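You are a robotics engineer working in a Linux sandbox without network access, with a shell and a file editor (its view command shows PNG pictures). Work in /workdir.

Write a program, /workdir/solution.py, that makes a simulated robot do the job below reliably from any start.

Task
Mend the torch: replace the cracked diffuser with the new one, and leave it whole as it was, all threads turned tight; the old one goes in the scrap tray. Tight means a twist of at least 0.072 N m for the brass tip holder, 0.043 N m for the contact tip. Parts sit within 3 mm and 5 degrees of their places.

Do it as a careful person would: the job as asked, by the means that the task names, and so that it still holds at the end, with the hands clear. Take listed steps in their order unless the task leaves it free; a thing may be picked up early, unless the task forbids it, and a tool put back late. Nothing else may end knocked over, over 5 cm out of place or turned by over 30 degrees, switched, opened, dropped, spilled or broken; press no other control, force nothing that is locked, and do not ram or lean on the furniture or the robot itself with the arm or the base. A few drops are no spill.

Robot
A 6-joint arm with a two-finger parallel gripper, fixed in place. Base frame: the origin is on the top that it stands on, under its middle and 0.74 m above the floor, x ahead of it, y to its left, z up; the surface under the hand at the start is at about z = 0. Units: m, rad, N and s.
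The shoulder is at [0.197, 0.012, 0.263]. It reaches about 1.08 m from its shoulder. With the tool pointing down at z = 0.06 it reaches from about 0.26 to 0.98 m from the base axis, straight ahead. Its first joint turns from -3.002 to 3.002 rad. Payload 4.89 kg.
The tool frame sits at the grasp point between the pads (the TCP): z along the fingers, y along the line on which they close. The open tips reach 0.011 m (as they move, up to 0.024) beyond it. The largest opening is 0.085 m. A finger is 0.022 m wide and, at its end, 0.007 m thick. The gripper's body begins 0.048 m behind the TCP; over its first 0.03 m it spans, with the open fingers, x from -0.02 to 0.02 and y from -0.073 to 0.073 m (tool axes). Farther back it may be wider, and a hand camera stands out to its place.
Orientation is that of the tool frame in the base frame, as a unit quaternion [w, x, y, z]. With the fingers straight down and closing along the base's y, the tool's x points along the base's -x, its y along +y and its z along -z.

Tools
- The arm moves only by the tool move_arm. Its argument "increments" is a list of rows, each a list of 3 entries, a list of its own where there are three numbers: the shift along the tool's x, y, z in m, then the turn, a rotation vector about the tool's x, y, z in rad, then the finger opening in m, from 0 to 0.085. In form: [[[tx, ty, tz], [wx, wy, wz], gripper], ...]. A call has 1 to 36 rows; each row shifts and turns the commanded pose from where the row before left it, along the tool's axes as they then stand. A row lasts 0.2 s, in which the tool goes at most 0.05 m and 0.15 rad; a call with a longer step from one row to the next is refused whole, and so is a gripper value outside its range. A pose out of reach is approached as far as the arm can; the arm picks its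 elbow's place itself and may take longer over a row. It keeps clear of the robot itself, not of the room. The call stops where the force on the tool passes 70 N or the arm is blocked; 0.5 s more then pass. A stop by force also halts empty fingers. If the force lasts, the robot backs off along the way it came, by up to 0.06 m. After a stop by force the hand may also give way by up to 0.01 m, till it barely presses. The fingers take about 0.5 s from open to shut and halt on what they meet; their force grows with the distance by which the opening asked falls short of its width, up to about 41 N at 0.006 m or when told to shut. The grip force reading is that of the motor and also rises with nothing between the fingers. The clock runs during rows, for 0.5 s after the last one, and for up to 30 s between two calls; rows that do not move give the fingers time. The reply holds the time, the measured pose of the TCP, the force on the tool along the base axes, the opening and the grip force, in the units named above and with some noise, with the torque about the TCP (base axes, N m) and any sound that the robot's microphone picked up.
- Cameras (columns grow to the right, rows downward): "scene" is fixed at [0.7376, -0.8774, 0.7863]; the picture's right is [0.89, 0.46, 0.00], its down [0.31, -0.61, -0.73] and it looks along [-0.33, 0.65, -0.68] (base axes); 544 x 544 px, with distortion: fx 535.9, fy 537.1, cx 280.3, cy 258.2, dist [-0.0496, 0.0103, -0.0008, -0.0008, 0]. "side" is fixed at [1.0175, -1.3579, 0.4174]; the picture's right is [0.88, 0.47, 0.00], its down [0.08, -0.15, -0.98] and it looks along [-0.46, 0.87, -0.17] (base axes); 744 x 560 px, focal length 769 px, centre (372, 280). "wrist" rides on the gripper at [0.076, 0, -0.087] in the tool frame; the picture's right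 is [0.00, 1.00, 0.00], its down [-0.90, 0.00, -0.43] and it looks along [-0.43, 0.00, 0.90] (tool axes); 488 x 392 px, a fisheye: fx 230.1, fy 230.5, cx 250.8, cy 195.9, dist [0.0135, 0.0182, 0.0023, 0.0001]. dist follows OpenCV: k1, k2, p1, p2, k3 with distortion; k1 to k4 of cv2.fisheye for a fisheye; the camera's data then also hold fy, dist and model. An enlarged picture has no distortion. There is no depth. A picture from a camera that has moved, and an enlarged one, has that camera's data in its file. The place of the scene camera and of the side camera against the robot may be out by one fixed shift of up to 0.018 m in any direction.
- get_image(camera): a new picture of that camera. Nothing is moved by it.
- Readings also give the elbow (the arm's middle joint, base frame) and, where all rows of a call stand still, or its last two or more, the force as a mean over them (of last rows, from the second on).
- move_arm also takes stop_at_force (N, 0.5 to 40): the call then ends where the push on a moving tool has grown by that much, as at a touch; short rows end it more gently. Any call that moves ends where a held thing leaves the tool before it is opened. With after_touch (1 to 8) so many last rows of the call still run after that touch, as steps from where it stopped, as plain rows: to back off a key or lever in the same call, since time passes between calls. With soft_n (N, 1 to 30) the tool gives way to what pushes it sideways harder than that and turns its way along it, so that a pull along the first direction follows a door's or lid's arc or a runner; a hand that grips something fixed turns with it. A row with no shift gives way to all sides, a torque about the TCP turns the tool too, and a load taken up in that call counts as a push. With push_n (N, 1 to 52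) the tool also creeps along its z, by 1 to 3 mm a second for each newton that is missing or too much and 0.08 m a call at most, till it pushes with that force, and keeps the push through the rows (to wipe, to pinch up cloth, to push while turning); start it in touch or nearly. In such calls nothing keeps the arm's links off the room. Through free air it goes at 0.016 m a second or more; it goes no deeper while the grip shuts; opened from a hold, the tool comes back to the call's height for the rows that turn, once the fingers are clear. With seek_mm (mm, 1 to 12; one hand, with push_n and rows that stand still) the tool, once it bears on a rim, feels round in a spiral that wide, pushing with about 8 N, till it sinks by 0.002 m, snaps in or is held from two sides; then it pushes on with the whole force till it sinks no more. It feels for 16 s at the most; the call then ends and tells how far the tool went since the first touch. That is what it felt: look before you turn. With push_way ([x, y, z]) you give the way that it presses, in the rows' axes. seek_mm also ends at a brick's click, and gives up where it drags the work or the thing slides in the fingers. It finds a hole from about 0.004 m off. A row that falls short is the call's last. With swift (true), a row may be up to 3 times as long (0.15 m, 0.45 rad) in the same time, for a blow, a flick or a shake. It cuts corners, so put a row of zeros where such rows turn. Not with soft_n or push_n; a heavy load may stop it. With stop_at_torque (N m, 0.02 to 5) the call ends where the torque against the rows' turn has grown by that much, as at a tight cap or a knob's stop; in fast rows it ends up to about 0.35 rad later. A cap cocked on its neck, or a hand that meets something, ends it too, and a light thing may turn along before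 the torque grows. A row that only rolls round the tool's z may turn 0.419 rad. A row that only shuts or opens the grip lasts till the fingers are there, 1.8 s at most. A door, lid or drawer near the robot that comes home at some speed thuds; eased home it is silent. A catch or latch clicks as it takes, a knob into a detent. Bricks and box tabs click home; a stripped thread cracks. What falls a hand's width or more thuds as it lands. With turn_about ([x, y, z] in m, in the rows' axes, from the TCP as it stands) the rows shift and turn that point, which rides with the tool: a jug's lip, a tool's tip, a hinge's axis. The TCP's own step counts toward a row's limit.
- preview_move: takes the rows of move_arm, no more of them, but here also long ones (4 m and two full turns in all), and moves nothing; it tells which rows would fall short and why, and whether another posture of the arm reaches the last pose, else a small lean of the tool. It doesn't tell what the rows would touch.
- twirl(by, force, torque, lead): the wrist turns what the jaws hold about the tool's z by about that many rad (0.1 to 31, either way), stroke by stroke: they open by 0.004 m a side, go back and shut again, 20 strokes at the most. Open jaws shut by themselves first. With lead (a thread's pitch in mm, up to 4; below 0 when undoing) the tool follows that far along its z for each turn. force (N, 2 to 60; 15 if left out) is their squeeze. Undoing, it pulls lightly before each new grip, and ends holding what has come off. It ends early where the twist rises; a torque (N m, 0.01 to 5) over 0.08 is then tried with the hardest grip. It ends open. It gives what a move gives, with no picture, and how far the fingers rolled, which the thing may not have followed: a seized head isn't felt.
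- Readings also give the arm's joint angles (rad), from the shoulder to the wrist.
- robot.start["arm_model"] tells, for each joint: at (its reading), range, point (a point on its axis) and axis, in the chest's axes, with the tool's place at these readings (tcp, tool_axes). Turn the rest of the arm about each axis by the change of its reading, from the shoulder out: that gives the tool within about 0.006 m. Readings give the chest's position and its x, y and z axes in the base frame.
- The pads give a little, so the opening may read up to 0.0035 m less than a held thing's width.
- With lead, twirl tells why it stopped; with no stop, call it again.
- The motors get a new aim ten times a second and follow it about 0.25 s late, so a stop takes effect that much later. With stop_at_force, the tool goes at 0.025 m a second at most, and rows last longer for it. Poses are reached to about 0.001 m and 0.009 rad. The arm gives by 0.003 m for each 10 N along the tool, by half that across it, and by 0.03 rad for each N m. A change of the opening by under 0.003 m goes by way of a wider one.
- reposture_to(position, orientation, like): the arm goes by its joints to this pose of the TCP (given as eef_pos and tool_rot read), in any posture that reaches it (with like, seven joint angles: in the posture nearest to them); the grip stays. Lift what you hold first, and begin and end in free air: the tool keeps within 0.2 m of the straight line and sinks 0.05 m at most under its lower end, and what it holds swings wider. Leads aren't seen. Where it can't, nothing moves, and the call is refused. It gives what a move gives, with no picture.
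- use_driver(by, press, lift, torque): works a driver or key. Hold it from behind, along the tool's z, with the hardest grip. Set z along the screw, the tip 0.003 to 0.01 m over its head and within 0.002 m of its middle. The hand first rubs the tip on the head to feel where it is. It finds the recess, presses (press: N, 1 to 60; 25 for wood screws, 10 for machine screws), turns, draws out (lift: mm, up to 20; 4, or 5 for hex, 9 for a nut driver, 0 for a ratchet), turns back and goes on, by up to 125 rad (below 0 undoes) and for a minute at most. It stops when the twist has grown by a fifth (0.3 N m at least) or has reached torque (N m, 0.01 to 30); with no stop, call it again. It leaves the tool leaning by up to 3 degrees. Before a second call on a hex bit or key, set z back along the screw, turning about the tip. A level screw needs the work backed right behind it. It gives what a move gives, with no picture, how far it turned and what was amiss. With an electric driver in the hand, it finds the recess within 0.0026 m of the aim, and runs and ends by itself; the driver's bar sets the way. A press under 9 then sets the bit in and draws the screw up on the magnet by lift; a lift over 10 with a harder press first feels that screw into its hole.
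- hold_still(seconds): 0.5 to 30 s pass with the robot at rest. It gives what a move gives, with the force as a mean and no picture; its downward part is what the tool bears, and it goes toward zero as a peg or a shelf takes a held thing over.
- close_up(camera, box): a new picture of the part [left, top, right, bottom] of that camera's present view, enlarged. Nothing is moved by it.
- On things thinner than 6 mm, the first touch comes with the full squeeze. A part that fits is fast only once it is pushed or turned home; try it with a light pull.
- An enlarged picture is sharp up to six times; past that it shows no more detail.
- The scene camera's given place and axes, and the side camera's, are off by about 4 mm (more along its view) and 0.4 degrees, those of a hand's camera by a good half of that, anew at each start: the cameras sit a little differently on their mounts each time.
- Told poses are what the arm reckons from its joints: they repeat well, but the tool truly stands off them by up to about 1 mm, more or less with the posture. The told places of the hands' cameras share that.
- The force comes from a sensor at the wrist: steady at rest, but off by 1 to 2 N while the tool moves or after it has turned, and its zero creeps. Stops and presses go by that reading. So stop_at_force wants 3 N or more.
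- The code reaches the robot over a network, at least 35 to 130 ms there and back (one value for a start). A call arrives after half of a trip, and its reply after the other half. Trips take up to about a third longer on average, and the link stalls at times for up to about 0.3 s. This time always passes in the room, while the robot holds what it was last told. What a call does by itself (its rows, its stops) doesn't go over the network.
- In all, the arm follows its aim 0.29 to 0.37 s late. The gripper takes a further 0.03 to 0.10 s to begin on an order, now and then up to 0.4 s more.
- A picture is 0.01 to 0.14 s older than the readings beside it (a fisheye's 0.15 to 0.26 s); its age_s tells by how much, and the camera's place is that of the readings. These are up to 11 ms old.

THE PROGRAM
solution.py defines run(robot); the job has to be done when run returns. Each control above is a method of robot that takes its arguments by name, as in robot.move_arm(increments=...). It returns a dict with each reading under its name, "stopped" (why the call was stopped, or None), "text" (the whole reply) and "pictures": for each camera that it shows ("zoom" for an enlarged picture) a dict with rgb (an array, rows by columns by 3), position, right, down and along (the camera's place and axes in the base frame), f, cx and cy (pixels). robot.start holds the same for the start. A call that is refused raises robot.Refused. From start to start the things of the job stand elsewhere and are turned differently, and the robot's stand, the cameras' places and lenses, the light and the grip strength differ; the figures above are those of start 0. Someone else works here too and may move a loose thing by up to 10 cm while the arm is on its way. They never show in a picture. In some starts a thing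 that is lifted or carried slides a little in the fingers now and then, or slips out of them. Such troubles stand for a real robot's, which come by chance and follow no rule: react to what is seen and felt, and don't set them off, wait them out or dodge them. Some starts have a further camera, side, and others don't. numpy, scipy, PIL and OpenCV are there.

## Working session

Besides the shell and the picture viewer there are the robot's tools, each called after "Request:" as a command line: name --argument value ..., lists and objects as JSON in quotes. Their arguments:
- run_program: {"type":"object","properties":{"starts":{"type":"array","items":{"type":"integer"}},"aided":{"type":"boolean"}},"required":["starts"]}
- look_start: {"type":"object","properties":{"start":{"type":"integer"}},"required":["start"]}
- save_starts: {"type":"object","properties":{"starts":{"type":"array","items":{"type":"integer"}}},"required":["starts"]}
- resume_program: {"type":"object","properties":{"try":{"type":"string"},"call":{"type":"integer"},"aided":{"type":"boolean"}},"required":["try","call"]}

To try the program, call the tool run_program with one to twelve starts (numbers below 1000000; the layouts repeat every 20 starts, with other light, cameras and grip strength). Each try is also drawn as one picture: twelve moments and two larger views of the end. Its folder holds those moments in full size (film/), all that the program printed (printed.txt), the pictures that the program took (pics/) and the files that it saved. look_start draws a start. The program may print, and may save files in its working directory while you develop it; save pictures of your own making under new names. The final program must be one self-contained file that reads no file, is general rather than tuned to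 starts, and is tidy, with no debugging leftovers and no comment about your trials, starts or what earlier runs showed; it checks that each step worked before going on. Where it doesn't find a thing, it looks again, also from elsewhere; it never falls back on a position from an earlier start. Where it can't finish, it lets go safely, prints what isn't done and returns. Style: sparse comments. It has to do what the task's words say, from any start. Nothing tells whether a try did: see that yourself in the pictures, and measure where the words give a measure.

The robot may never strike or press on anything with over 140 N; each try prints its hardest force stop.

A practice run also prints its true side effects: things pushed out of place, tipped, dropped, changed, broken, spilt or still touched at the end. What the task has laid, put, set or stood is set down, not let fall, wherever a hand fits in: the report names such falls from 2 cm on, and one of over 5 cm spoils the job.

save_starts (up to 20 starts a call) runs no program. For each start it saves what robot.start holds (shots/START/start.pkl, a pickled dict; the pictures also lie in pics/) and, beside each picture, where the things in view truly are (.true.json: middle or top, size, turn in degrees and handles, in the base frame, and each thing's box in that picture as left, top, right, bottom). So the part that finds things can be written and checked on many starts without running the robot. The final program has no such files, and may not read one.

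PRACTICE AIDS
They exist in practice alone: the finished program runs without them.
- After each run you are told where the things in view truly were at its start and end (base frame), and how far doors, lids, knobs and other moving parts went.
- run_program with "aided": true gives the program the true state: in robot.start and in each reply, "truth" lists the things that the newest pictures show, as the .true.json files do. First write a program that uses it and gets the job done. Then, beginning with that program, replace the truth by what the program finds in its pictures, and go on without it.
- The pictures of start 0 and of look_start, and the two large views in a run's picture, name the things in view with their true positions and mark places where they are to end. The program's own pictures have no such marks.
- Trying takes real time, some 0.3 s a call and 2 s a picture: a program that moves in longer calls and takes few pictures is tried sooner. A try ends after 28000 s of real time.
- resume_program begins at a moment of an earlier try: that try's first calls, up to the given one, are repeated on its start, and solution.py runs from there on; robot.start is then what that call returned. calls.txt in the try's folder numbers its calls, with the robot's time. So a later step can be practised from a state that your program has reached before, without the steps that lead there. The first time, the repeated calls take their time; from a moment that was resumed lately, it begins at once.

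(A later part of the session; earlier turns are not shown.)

View /workdir/runs/002_start0/pics/001_zoom.png

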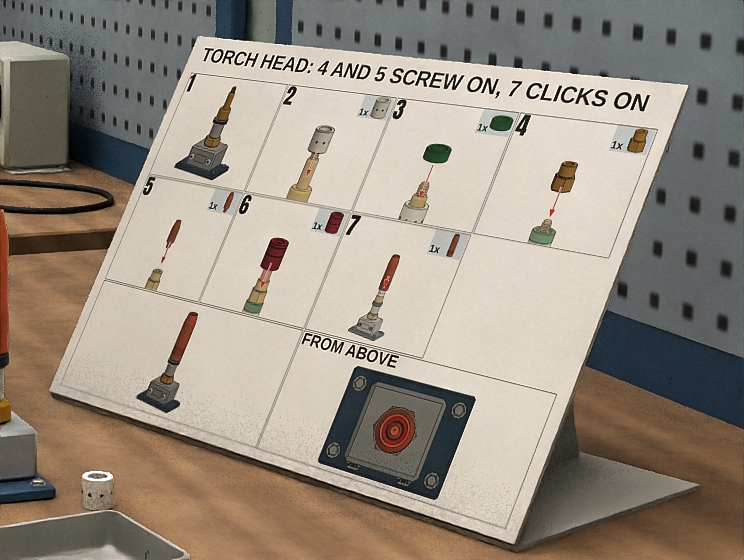

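View /workdir/runs/002_start0/pics/002_zoom.png

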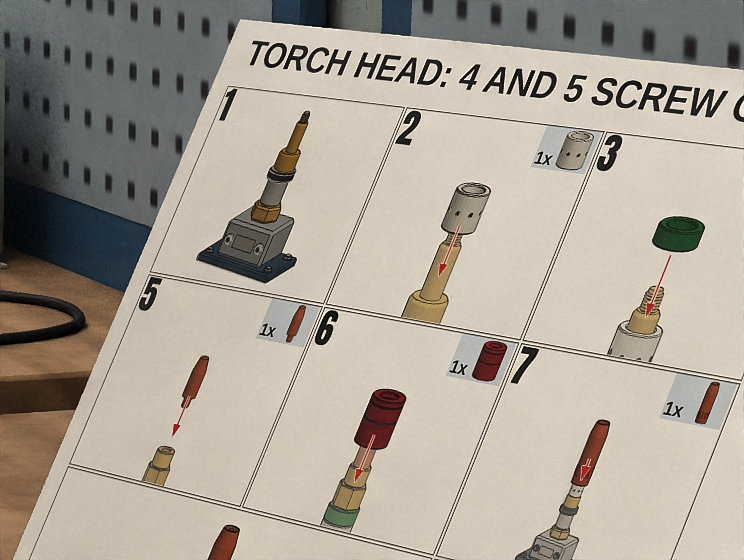

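View /workdir/runs/002_start0/pics/003_zoom.png

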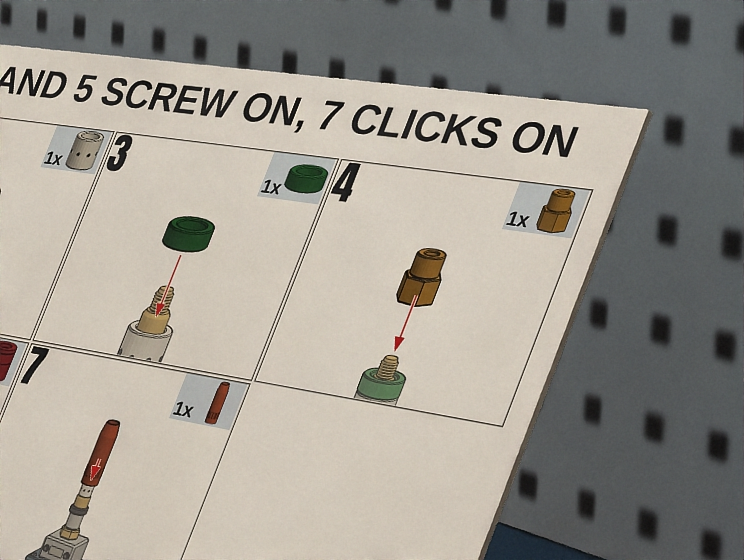

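View /workdir/runs/002_start0/pics/005_zoom.png

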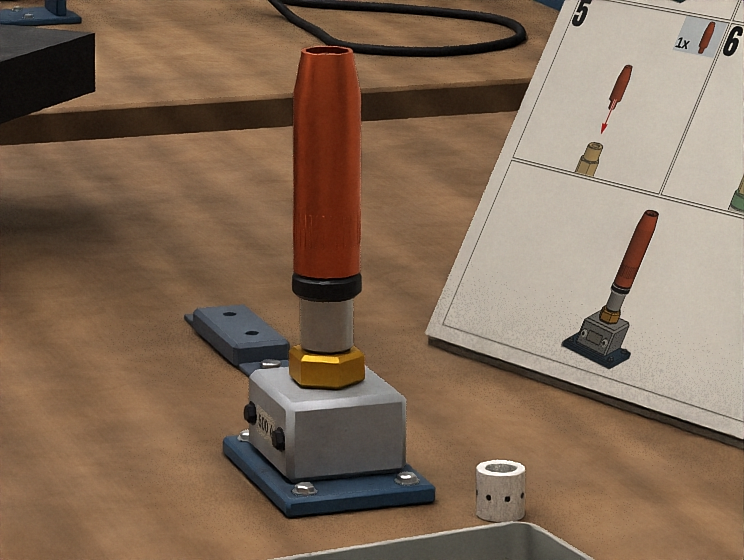

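View /workdir/runs/002_start0/pics/006_zoom.png

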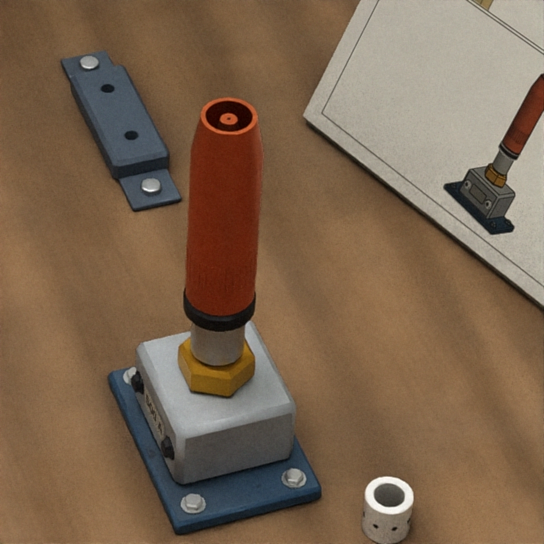

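```bash
cd /workdir; cat > /tmp/m.py <<'EOF'
import pickle, json, numpy as np, glob
from PIL import Image
ims=[]
for i in range(20):
    s=pickle.load(open(f'shots/{i}/start.pkl','rb'))
    t=json.load(open(f'shots/{i}/pics/000_scene.true.json'))
    print(i, s['eef_pos'], s['tool_rot'], list(s['pictures']), s['chest position'], s['joint angles'])
    print('    scene', s['pictures']['scene']['position'], s['pictures']['scene']['along'], s['pictures']['scene']['f'], s['pictures']['scene']['rgb'].shape, 'wrist', s['pictures']['wrist']['rgb'].shape, s['pictures']['wrist']['f'], s['pictures']['wrist'].get('model'))
    for th in t['things']: print('     ', {k:v for k,v in th.items() if k not in('box',)})
    ims.append(s['pictures']['scene']['rgb'])
for k in range(0,20,6):
    g=ims[k:k+6]
    while len(g)<6: g.append(np.zeros_like(ims[0]))
    Image.fromarray(np.vstack([np.hstack(g[:3]),np.hstack(g[3:])])).save(f'/tmp/sc{k}.png')
EOF
python3 /tmp/m.py
```

```text
0 [0.2389, -0.5099, 0.3821] [0.0, 0.0, 1.0, 0.0] ['scene', 'wrist', 'side'] [0.0001, 0.0, 0.263] [-1.485, 0.086, 0.0, 1.644, 1.73, 1.571, -1.484]
    scene [ 0.7376 -0.8774  0.7863] [-0.3345  0.6487 -0.6836] 535.9 (544, 544, 3) wrist (392, 488, 3) 230.1 fisheye
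      {'name': 'diffuser', 'centre': [0.567, -0.261, 0.01], 'size': [0.02, 0.02, 0.02], 'yaw': -96.0, 'tilt': 0, 'foot_top_z': [0.0, 0.02]}
      {'name': 'copper nozzle', 'centre': [0.484, -0.251, 0.135], 'size': [0.028, 0.028, 0.092], 'yaw': -45.0, 'tilt': 0, 'foot_top_z': [0.089, 0.181]}
      {'name': 'scrap', 'top': [0.607, -0.409, 0.004], 'size': [0.114, 0.084], 'yaw': -128.0}
1 [0.3023, -0.4726, 0.4605] [0.0, 0.001, 1.0, 0.0] ['scene', 'wrist', 'side'] [-0.0001, -0.0, 0.263] [-1.353, 0.052, 0.0, 1.48, 1.532, 1.571, -1.351]
    scene [ 0.3943 -1.1028  0.7608] [-0.0407  0.762  -0.6462] 687.7 (544, 544, 3) wrist (392, 488, 3) 230.1 fisheye
      {'name': 'diffuser', 'centre': [0.487, -0.438, 0.01], 'size': [0.02, 0.02, 0.02], 'yaw': 94.0, 'tilt': 0, 'foot_top_z': [0.0, 0.02]}
      {'name': 'contact tip', 'centre': [0.378, -0.428, 0.164], 'size': [0.01, 0.01, 0.032], 'yaw': -45.0, 'tilt': 0, 'foot_top_z': [0.148, 0.18]}
      {'name': 'copper nozzle', 'centre': [0.378, -0.428, 0.135], 'size': [0.028, 0.028, 0.092], 'yaw': -45.0, 'tilt': 0, 'foot_top_z': [0.089, 0.181]}
      {'name': 'scrap', 'top': [0.547, -0.58, 0.004], 'size': [0.114, 0.084], 'yaw': 136.0}
2 [0.6084, -0.0797, 0.4344] [0.001, 0.0, 1.0, 0.0] ['scene', 'wrist', 'side'] [-0.0, -0.0, 0.2628] [-0.389, 0.108, 0.0, 1.487, 1.595, 1.571, -0.389]
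    scene [ 0.1758 -0.5988  1.3251] [ 0.1748  0.1894 -0.9662] 716.5 (544, 544, 3) wrist (392, 488, 3) 230.1 fisheye
      {'name': 'diffuser', 'centre': [0.369, -0.253, 0.01], 'size': [0.02, 0.02, 0.02], 'yaw': -110.0, 'tilt': 0, 'foot_top_z': [0.0, 0.02]}
      {'name': 'spatter guard', 'centre': [0.378, -0.357, 0.146], 'size': [0.022, 0.022, 0.026], 'yaw': -45.0, 'tilt': 0, 'foot_top_z': [0.133, 0.159]}
      {'name': 'contact tip', 'centre': [0.378, -0.357, 0.164], 'size': [0.01, 0.01, 0.032], 'yaw': -45.0, 'tilt': 0, 'foot_top_z': [0.148, 0.18]}
      {'name': 'copper nozzle', 'centre': [0.378, -0.357, 0.135], 'size': [0.028, 0.028, 0.092], 'yaw': -45.0, 'tilt': 0, 'foot_top_z': [0.089, 0.181]}
      {'name': 'scrap', 'top': [0.52, -0.445, 0.004], 'size': [0.114, 0.084], 'yaw': 139.0}
      {'name': 'leaflet', 'centre': [0.58, -0.113, 0.133], 'size': [0.42, 0.193, 0.265], 'yaw': -44.0, 'tilt': 0, 'foot_top_z': [0.0, 0.265]}
3 [0.5258, -0.1015, 0.3614] [0.0, 0.0, 1.0, 0.0] ['scene', 'wrist', 'side'] [0.0, 0.0, 0.2632] [-0.499, -0.059, 0.0, 1.847, 1.787, 1.571, -0.499]
    scene [ 0.1988 -0.5278  1.0278] [ 0.2602  0.0724 -0.9628] 506.5 (544, 544, 3) wrist (392, 488, 3) 230.1 fisheye
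      {'name': 'diffuser', 'centre': [0.464, -0.622, 0.01], 'size': [0.02, 0.02, 0.02], 'yaw': 0.0, 'tilt': 0, 'foot_top_z': [0.0, 0.02]}
      {'name': 'spatter guard', 'centre': [0.343, -0.392, 0.146], 'size': [0.022, 0.022, 0.026], 'yaw': -45.0, 'tilt': 0, 'foot_top_z': [0.133, 0.159]}
      {'name': 'contact tip', 'centre': [0.343, -0.392, 0.164], 'size': [0.01, 0.01, 0.032], 'yaw': -45.0, 'tilt': 0, 'foot_top_z': [0.148, 0.18]}
      {'name': 'copper nozzle', 'centre': [0.343, -0.392, 0.135], 'size': [0.028, 0.028, 0.092], 'yaw': -45.0, 'tilt': 0, 'foot_top_z': [0.089, 0.181]}
      {'name': 'scrap', 'top': [0.462, -0.397, 0.004], 'size': [0.114, 0.084], 'yaw': 9.0}
      {'name': 'leaflet', 'centre': [0.62, -0.129, 0.133], 'size': [0.42, 0.193, 0.265], 'yaw': -36.0, 'tilt': 0, 'foot_top_z': [0.0, 0.265]}
4 [0.3835, -0.4197, 0.427] [0.0, 0.0, 1.0, 0.0] ['scene', 'wrist', 'side'] [-0.0, 0.0001, 0.2631] [-1.169, 0.049, 0.0, 1.569, 1.62, 1.571, -1.171]
    scene [ 0.5649 -0.4538  0.9965] [-0.099   0.0064 -0.9951] 576.8 (544, 544, 3) wrist (392, 488, 3) 230.1 fisheye
      {'name': 'diffuser', 'centre': [0.57, -0.309, 0.01], 'size': [0.02, 0.02, 0.02], 'yaw': 171.0, 'tilt': 0, 'foot_top_z': [0.0, 0.02]}
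      {'name': 'spatter guard', 'centre': [0.484, -0.322, 0.146], 'size': [0.022, 0.022, 0.026], 'yaw': -45.0, 'tilt': 0, 'foot_top_z': [0.133, 0.159]}
      {'name': 'contact tip', 'centre': [0.484, -0.322, 0.164], 'size': [0.01, 0.01, 0.032], 'yaw': -45.0, 'tilt': 0, 'foot_top_z': [0.148, 0.18]}
      {'name': 'copper nozzle', 'centre': [0.484, -0.322, 0.135], 'size': [0.028, 0.028, 0.092], 'yaw': -45.0, 'tilt': 0, 'foot_top_z': [0.089, 0.181]}
      {'name': 'scrap', 'top': [0.576, -0.499, 0.004], 'size': [0.114, 0.084], 'yaw': -172.0}
5 [0.288, -0.5165, 0.4375] [0.0, 0.0, 1.0, 0.0] ['scene', 'wrist', 'side'] [0.0, 0.0, 0.2629] [-1.395, 0.133, 0.0, 1.45, 1.583, 1.571, -1.395]
    scene [ 0.2374 -0.9347  0.8829] [ 0.0989  0.6152 -0.7821] 716.5 (544, 544, 3) wrist (392, 488, 3) 230.1 fisheye
      {'name': 'diffuser', 'centre': [0.458, -0.335, 0.01], 'size': [0.02, 0.02, 0.02], 'yaw': 27.0, 'tilt': 0, 'foot_top_z': [0.0, 0.02]}
      {'name': 'spatter guard', 'centre': [0.414, -0.392, 0.146], 'size': [0.022, 0.022, 0.026], 'yaw': -45.0, 'tilt': 0, 'foot_top_z': [0.133, 0.159]}
      {'name': 'contact tip', 'centre': [0.414, -0.392, 0.164], 'size': [0.01, 0.01, 0.032], 'yaw': -45.0, 'tilt': 0, 'foot_top_z': [0.148, 0.18]}
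      {'name': 'copper nozzle', 'centre': [0.414, -0.392, 0.135], 'size': [0.028, 0.028, 0.092], 'yaw': -45.0, 'tilt': 0, 'foot_top_z': [0.089, 0.181]}
      {'name': 'scrap', 'top': [0.393, -0.542, 0.004], 'size': [0.114, 0.084], 'yaw': 131.0}
      {'name': 'scrap tray', 'centre': [0.393, -0.542, 0.014], 'size': [0.12, 0.09, 0.028], 'yaw': 131.0, 'tilt': 0, 'foot_top_z': [0.0, 0.028]}
6 [0.1325, -0.4287, 0.3729] [0.0, 0.0, 1.0, 0.0] ['scene', 'wrist', 'side'] [-0.0, -0.0, 0.2631] [-1.716, -0.173, 0.0, 1.915, 1.744, 1.571, -1.716]
    scene [ 0.3756 -1.1112  0.6396] [ 0.0183  0.875  -0.4837] 600.9 (544, 544, 3) wrist (392, 488, 3) 230.1 fisheye
      {'name': 'diffuser', 'centre': [0.384, -0.315, 0.01], 'size': [0.02, 0.02, 0.02], 'yaw': 115.0, 'tilt': 0, 'foot_top_z': [0.0, 0.02]}
      {'name': 'copper nozzle', 'centre': [0.449, -0.357, 0.135], 'size': [0.028, 0.028, 0.092], 'yaw': -45.0, 'tilt': 0, 'foot_top_z': [0.089, 0.181]}
      {'name': 'scrap', 'top': [0.629, -0.46, 0.004], 'size': [0.114, 0.084], 'yaw': -45.0}
7 [0.4863, -0.1821, 0.3712] [0.0, 0.0, 1.0, 0.0] ['scene', 'wrist', 'side'] [-0.0, 0.0, 0.2629] [-0.696, -0.098, 0.0, 1.857, 1.759, 1.571, -0.696]
    scene [ 0.5077 -0.8026  0.8531] [-0.1074  0.6224 -0.7753] 664.3 (544, 544, 3) wrist (392, 488, 3) 230.1 fisheye
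      {'name': 'diffuser', 'centre': [0.414, -0.392, 0.01], 'size': [0.02, 0.02, 0.02], 'yaw': -99.0, 'tilt': 0, 'foot_top_z': [0.0, 0.02]}
      {'name': 'spatter guard', 'centre': [0.414, -0.251, 0.146], 'size': [0.022, 0.022, 0.026], 'yaw': -45.0, 'tilt': 0, 'foot_top_z': [0.133, 0.159]}
      {'name': 'contact tip', 'centre': [0.414, -0.251, 0.164], 'size': [0.01, 0.01, 0.032], 'yaw': -45.0, 'tilt': 0, 'foot_top_z': [0.148, 0.18]}
      {'name': 'copper nozzle', 'centre': [0.414, -0.251, 0.135], 'size': [0.028, 0.028, 0.092], 'yaw': -45.0, 'tilt': 0, 'foot_top_z': [0.089, 0.181]}
      {'name': 'scrap', 'top': [0.547, -0.289, 0.004], 'size': [0.114, 0.084], 'yaw': -41.0}
      {'name': 'leaflet', 'centre': [0.614, 0.001, 0.133], 'size': [0.42, 0.193, 0.265], 'yaw': -34.0, 'tilt': 0, 'foot_top_z': [0.0, 0.265]}
      {'name': 'scrap tray', 'centre': [0.547, -0.289, 0.014], 'size': [0.12, 0.09, 0.028], 'yaw': -41.0, 'tilt': 0, 'foot_top_z': [0.0, 0.028]}
8 [0.4924, -0.2642, 0.4588] [0.0, 0.0, 1.0, 0.0] ['scene', 'wrist', 'side'] [0.0, -0.0001, 0.2631] [-0.817, -0.007, 0.0, 1.546, 1.538, 1.571, -0.817]
    scene [ 0.6746 -0.0138  1.0973] [-0.0351  0.1289 -0.991 ] 587.7 (544, 544, 3) wrist (392, 488, 3) 230.1 fisheye
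      {'name': 'diffuser', 'centre': [0.614, 0.285, 0.01], 'size': [0.02, 0.02, 0.02], 'yaw': 87.0, 'tilt': 0, 'foot_top_z': [0.0, 0.02]}
      {'name': 'spatter guard', 'centre': [0.57, 0.165, 0.146], 'size': [0.022, 0.022, 0.026], 'yaw': 0.0, 'tilt': 0, 'foot_top_z': [0.133, 0.159]}
      {'name': 'contact tip', 'centre': [0.57, 0.165, 0.164], 'size': [0.01, 0.01, 0.032], 'yaw': 0.0, 'tilt': 0, 'foot_top_z': [0.148, 0.18]}
      {'name': 'copper nozzle', 'centre': [0.57, 0.165, 0.135], 'size': [0.028, 0.028, 0.092], 'yaw': 0.0, 'tilt': 0, 'foot_top_z': [0.089, 0.181]}
      {'name': 'scrap', 'top': [0.806, 0.105, 0.004], 'size': [0.114, 0.084], 'yaw': -118.0}
9 [0.2196, -0.4012, 0.384] [-0.001, 0.0, 1.0, -0.001] ['scene', 'wrist', 'side'] [-0.0, -0.0002, 0.263] [-1.506, -0.185, 0.0, 1.895, 1.712, 1.573, -1.506]
    scene [ 0.659  -0.8638  0.8991] [-0.1766  0.5684 -0.8036] 577.7 (544, 544, 3) wrist (392, 488, 3) 230.1 fisheye
      {'name': 'diffuser', 'centre': [0.6, -0.359, 0.01], 'size': [0.02, 0.02, 0.02], 'yaw': 86.0, 'tilt': 0, 'foot_top_z': [0.0, 0.02]}
      {'name': 'contact tip', 'centre': [0.484, -0.322, 0.164], 'size': [0.01, 0.01, 0.032], 'yaw': -45.0, 'tilt': 0, 'foot_top_z': [0.148, 0.18]}
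      {'name': 'copper nozzle', 'centre': [0.484, -0.322, 0.135], 'size': [0.028, 0.028, 0.092], 'yaw': -45.0, 'tilt': 0, 'foot_top_z': [0.089, 0.181]}
      {'name': 'scrap', 'top': [0.546, -0.532, 0.004], 'size': [0.114, 0.084], 'yaw': 56.0}
10 [0.3114, -0.2991, 0.3936] [0.0, 0.0, 1.0, -0.001] ['scene', 'wrist', 'side'] [-0.0, 0.0001, 0.2629] [-1.222, -0.295, 0.0, 1.953, 1.66, 1.573, -1.222]
    scene [-0.1504 -0.4996  0.8123] [ 0.7382  0.0157 -0.6744] 706.2 (544, 544, 3) wrist (392, 488, 3) 230.1 fisheye
      {'name': 'diffuser', 'centre': [0.45, -0.502, 0.01], 'size': [0.02, 0.02, 0.02], 'yaw': -13.0, 'tilt': 0, 'foot_top_z': [0.0, 0.02]}
      {'name': 'contact tip', 'centre': [0.414, -0.392, 0.164], 'size': [0.01, 0.01, 0.032], 'yaw': -45.0, 'tilt': 0, 'foot_top_z': [0.148, 0.18]}
      {'name': 'copper nozzle', 'centre': [0.414, -0.392, 0.135], 'size': [0.028, 0.028, 0.092], 'yaw': -45.0, 'tilt': 0, 'foot_top_z': [0.089, 0.181]}
      {'name': 'scrap', 'top': [0.548, -0.414, 0.004], 'size': [0.114, 0.084], 'yaw': -37.0}
11 [0.5277, 0.0224, 0.4568] [0.0, 0.0, 1.0, 0.0] ['scene', 'wrist', 'side'] [0.0001, 0.0001, 0.2631] [-0.243, -0.101, 0.0, 1.639, 1.536, 1.571, -0.243]
    scene [ 0.6221 -1.0568  0.6633] [-0.3169  0.7726 -0.5501] 652.6 (544, 544, 3) wrist (392, 488, 3) 230.1 fisheye
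      {'name': 'diffuser', 'centre': [0.485, -0.546, 0.01], 'size': [0.02, 0.02, 0.02], 'yaw': 135.0, 'tilt': 0, 'foot_top_z': [0.0, 0.02]}
      {'name': 'contact tip', 'centre': [0.414, -0.392, 0.164], 'size': [0.01, 0.01, 0.032], 'yaw': -45.0, 'tilt': 0, 'foot_top_z': [0.148, 0.18]}
      {'name': 'copper nozzle', 'centre': [0.414, -0.392, 0.135], 'size': [0.028, 0.028, 0.092], 'yaw': -45.0, 'tilt': 0, 'foot_top_z': [0.089, 0.181]}
      {'name': 'scrap', 'top': [0.466, -0.325, 0.004], 'size': [0.114, 0.084], 'yaw': 146.0}
      {'name': 'leaflet', 'centre': [0.543, -0.099, 0.133], 'size': [0.42, 0.193, 0.265], 'yaw': -48.0, 'tilt': 0, 'foot_top_z': [0.0, 0.265]}
12 [0.3515, -0.3046, 0.3794] [0.0, 0.0, 1.0, 0.0] ['scene', 'wrist', 'side'] [0.0, 0.0001, 0.263] [-1.131, -0.209, 0.0, 1.927, 1.717, 1.571, -1.131]
    scene [-0.1778 -0.4835  0.8878] [ 0.668  -0.1226 -0.734 ] 562.7 (544, 544, 3) wrist (392, 488, 3) 230.1 fisheye
      {'name': 'diffuser', 'centre': [0.38, -0.658, 0.01], 'size': [0.02, 0.02, 0.02], 'yaw': -124.0, 'tilt': 0, 'foot_top_z': [0.0, 0.02]}
      {'name': 'contact tip', 'centre': [0.378, -0.428, 0.164], 'size': [0.01, 0.01, 0.032], 'yaw': -45.0, 'tilt': 0, 'foot_top_z': [0.148, 0.18]}
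      {'name': 'copper nozzle', 'centre': [0.378, -0.428, 0.135], 'size': [0.028, 0.028, 0.092], 'yaw': -45.0, 'tilt': 0, 'foot_top_z': [0.089, 0.181]}
      {'name': 'scrap', 'top': [0.485, -0.604, 0.004], 'size': [0.114, 0.084], 'yaw': 37.0}
      {'name': 'leaflet', 'centre': [0.663, -0.257, 0.133], 'size': [0.42, 0.193, 0.265], 'yaw': -34.0, 'tilt': 0, 'foot_top_z': [0.0, 0.265]}
13 [0.1287, -0.6305, 0.3717] [0.0, 0.0, 1.0, 0.0] ['scene', 'wrist', 'side'] [0.0, 0.0001, 0.2632] [-1.676, 0.314, 0.0, 1.393, 1.707, 1.571, -1.676]
    scene [ 0.647  -0.9695  0.8128] [-0.3604  0.6661 -0.653 ] 514.2 (544, 544, 3) wrist (392, 488, 3) 230.1 fisheye
      {'name': 'diffuser', 'centre': [0.342, -0.344, 0.01], 'size': [0.02, 0.02, 0.02], 'yaw': -155.0, 'tilt': 0, 'foot_top_z': [0.0, 0.02]}
      {'name': 'copper nozzle', 'centre': [0.449, -0.286, 0.135], 'size': [0.028, 0.028, 0.092], 'yaw': -45.0, 'tilt': 0, 'foot_top_z': [0.089, 0.181]}
      {'name': 'scrap', 'top': [0.577, -0.324, 0.004], 'size': [0.114, 0.084], 'yaw': -31.0}
14 [0.4322, -0.1839, 0.3699] [0.0, 0.0, 1.0, 0.0] ['scene', 'wrist', 'side'] [-0.0, -0.0001, 0.2629] [-0.787, -0.222, 0.0, 1.962, 1.74, 1.573, -0.787]
    scene [ 0.1853 -0.4004  0.959 ] [ 0.353   0.017  -0.9355] 674.3 (544, 544, 3) wrist (392, 488, 3) 230.1 fisheye
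      {'name': 'diffuser', 'centre': [0.563, -0.363, 0.01], 'size': [0.02, 0.02, 0.02], 'yaw': 168.0, 'tilt': 0, 'foot_top_z': [0.0, 0.02]}
      {'name': 'spatter guard', 'centre': [0.449, -0.357, 0.146], 'size': [0.022, 0.022, 0.026], 'yaw': -45.0, 'tilt': 0, 'foot_top_z': [0.133, 0.159]}
      {'name': 'contact tip', 'centre': [0.449, -0.357, 0.164], 'size': [0.01, 0.01, 0.032], 'yaw': -45.0, 'tilt': 0, 'foot_top_z': [0.148, 0.18]}
      {'name': 'copper nozzle', 'centre': [0.449, -0.357, 0.135], 'size': [0.028, 0.028, 0.092], 'yaw': -45.0, 'tilt': 0, 'foot_top_z': [0.089, 0.181]}
      {'name': 'scrap', 'top': [0.629, -0.46, 0.004], 'size': [0.114, 0.084], 'yaw': -45.0}
      {'name': 'leaflet', 'centre': [0.638, -0.21, 0.133], 'size': [0.42, 0.193, 0.265], 'yaw': -50.0, 'tilt': 0, 'foot_top_z': [0.0, 0.265]}
15 [0.5851, -0.1434, 0.3915] [0.0, 0.0, 1.0, 0.0] ['scene', 'wrist', 'side'] [-0.0002, 0.0, 0.2629] [-0.515, 0.093, 0.0, 1.614, 1.707, 1.571, -0.515]
    scene [ 0.4363 -0.4353  1.0342] [ 0.1753  0.0518 -0.9831] 669.7 (544, 544, 3) wrist (392, 488, 3) 230.1 fisheye
      {'name': 'diffuser', 'centre': [0.627, -0.33, 0.01], 'size': [0.02, 0.02, 0.02], 'yaw': -57.0, 'tilt': 0, 'foot_top_z': [0.0, 0.02]}
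      {'name': 'spatter guard', 'centre': [0.52, -0.286, 0.146], 'size': [0.022, 0.022, 0.026], 'yaw': -45.0, 'tilt': 0, 'foot_top_z': [0.133, 0.159]}
      {'name': 'contact tip', 'centre': [0.52, -0.286, 0.164], 'size': [0.01, 0.01, 0.032], 'yaw': -45.0, 'tilt': 0, 'foot_top_z': [0.148, 0.18]}
      {'name': 'copper nozzle', 'centre': [0.52, -0.286, 0.135], 'size': [0.028, 0.028, 0.092], 'yaw': -45.0, 'tilt': 0, 'foot_top_z': [0.089, 0.181]}
      {'name': 'scrap', 'top': [0.546, -0.433, 0.004], 'size': [0.114, 0.084], 'yaw': -108.0}
      {'name': 'leaflet', 'centre': [0.79, -0.134, 0.133], 'size': [0.42, 0.193, 0.265], 'yaw': -36.0, 'tilt': 0, 'foot_top_z': [0.0, 0.265]}
16 [0.5394, -0.0206, 0.388] [0.001, 0.001, 1.0, 0.0] ['scene', 'wrist', 'side'] [0.0, 0.0, 0.2632] [-0.326, -0.065, 0.0, 1.782, 1.719, 1.571, -0.325]
    scene [ 0.5638 -0.3028  1.0456] [-0.076  -0.1448 -0.9865] 519.9 (544, 544, 3) wrist (392, 488, 3) 230.1 fisheye
      {'name': 'diffuser', 'centre': [0.635, -0.535, 0.01], 'size': [0.02, 0.02, 0.02], 'yaw': -77.0, 'tilt': 0, 'foot_top_z': [0.0, 0.02]}
      {'name': 'spatter guard', 'centre': [0.449, -0.357, 0.146], 'size': [0.022, 0.022, 0.026], 'yaw': -45.0, 'tilt': 0, 'foot_top_z': [0.133, 0.159]}
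      {'name': 'contact tip', 'centre': [0.449, -0.357, 0.164], 'size': [0.01, 0.01, 0.032], 'yaw': -45.0, 'tilt': 0, 'foot_top_z': [0.148, 0.18]}
      {'name': 'copper nozzle', 'centre': [0.449, -0.357, 0.135], 'size': [0.028, 0.028, 0.092], 'yaw': -45.0, 'tilt': 0, 'foot_top_z': [0.089, 0.181]}
      {'name': 'scrap', 'top': [0.54, -0.438, 0.004], 'size': [0.114, 0.084], 'yaw': 128.0}
      {'name': 'leaflet', 'centre': [0.781, -0.206, 0.133], 'size': [0.42, 0.193, 0.265], 'yaw': -64.0, 'tilt': 0, 'foot_top_z': [0.0, 0.265]}
17 [0.5617, 0.0145, 0.3804] [0.0, 0.0, 1.0, 0.0] ['scene', 'wrist', 'side'] [0.0001, -0.0001, 0.2629] [-0.241, -0.005, 0.0, 1.744, 1.738, 1.571, -0.241]
    scene [ 0.4267 -0.3422  1.0422] [-0.0042 -0.0408 -0.9992] 603.3 (544, 544, 3) wrist (392, 488, 3) 230.1 fisheye
      {'name': 'diffuser', 'centre': [0.362, -0.23, 0.01], 'size': [0.02, 0.02, 0.02], 'yaw': 65.0, 'tilt': 0, 'foot_top_z': [0.0, 0.02]}
      {'name': 'spatter guard', 'centre': [0.414, -0.322, 0.146], 'size': [0.022, 0.022, 0.026], 'yaw': -45.0, 'tilt': 0, 'foot_top_z': [0.133, 0.159]}
      {'name': 'contact tip', 'centre': [0.414, -0.322, 0.164], 'size': [0.01, 0.01, 0.032], 'yaw': -45.0, 'tilt': 0, 'foot_top_z': [0.148, 0.18]}
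      {'name': 'copper nozzle', 'centre': [0.414, -0.322, 0.135], 'size': [0.028, 0.028, 0.092], 'yaw': -45.0, 'tilt': 0, 'foot_top_z': [0.089, 0.181]}
      {'name': 'scrap', 'top': [0.581, -0.471, 0.004], 'size': [0.114, 0.084], 'yaw': 38.0}
      {'name': 'leaflet', 'centre': [0.619, -0.054, 0.133], 'size': [0.42, 0.193, 0.265], 'yaw': -37.0, 'tilt': 0, 'foot_top_z': [0.0, 0.265]}
18 [0.4881, -0.2491, 0.4113] [0.0, -0.001, 1.0, 0.001] ['scene', 'wrist', 'side'] [0.0002, -0.0002, 0.263] [-0.801, -0.031, 0.0, 1.691, 1.658, 1.571, -0.803]
    scene [ 0.5381 -1.01    0.8031] [-0.1315  0.7278 -0.6731] 716.5 (544, 544, 3) wrist (392, 488, 3) 230.1 fisheye
      {'name': 'diffuser', 'centre': [0.506, -0.493, 0.01], 'size': [0.02, 0.02, 0.02], 'yaw': -155.0, 'tilt': 0, 'foot_top_z': [0.0, 0.02]}
      {'name': 'contact tip', 'centre': [0.449, -0.357, 0.164], 'size': [0.01, 0.01, 0.032], 'yaw': -45.0, 'tilt': 0, 'foot_top_z': [0.148, 0.18]}
      {'name': 'copper nozzle', 'centre': [0.449, -0.357, 0.135], 'size': [0.028, 0.028, 0.092], 'yaw': -45.0, 'tilt': 0, 'foot_top_z': [0.089, 0.181]}
      {'name': 'scrap', 'top': [0.629, -0.46, 0.004], 'size': [0.114, 0.084], 'yaw': -45.0}
      {'name': 'leaflet', 'centre': [0.582, -0.054, 0.133], 'size': [0.42, 0.193, 0.265], 'yaw': -47.0, 'tilt': 0, 'foot_top_z': [0.0, 0.265]}
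19 [0.544, -0.1504, 0.4141] [0.0, 0.0, 1.0, 0.0] ['scene', 'wrist', 'side'] [-0.0001, 0.0, 0.2632] [-0.569, -0.005, 0.0, 1.656, 1.653, 1.571, -0.569]
    scene [-0.071  -0.0577  0.7628] [ 0.5843 -0.5031 -0.6368] 504.6 (544, 544, 3) wrist (392, 488, 3) 230.1 fisheye
      {'name': 'diffuser', 'centre': [0.527, -0.449, 0.01], 'size': [0.02, 0.02, 0.02], 'yaw': -104.0, 'tilt': 0, 'foot_top_z': [0.0, 0.02]}
      {'name': 'contact tip', 'centre': [0.378, -0.428, 0.164], 'size': [0.01, 0.01, 0.032], 'yaw': -45.0, 'tilt': 0, 'foot_top_z': [0.148, 0.18]}
      {'name': 'copper nozzle', 'centre': [0.378, -0.428, 0.135], 'size': [0.028, 0.028, 0.092], 'yaw': -45.0, 'tilt': 0, 'foot_top_z': [0.089, 0.181]}
      {'name': 'scrap', 'top': [0.392, -0.594, 0.004], 'size': [0.114, 0.084], 'yaw': 0.0}
      {'name': 'leaflet', 'centre': [0.733, -0.214, 0.133], 'size': [0.42, 0.193, 0.265], 'yaw': -49.0, 'tilt': 0, 'foot_top_z': [0.0, 0.265]}
```

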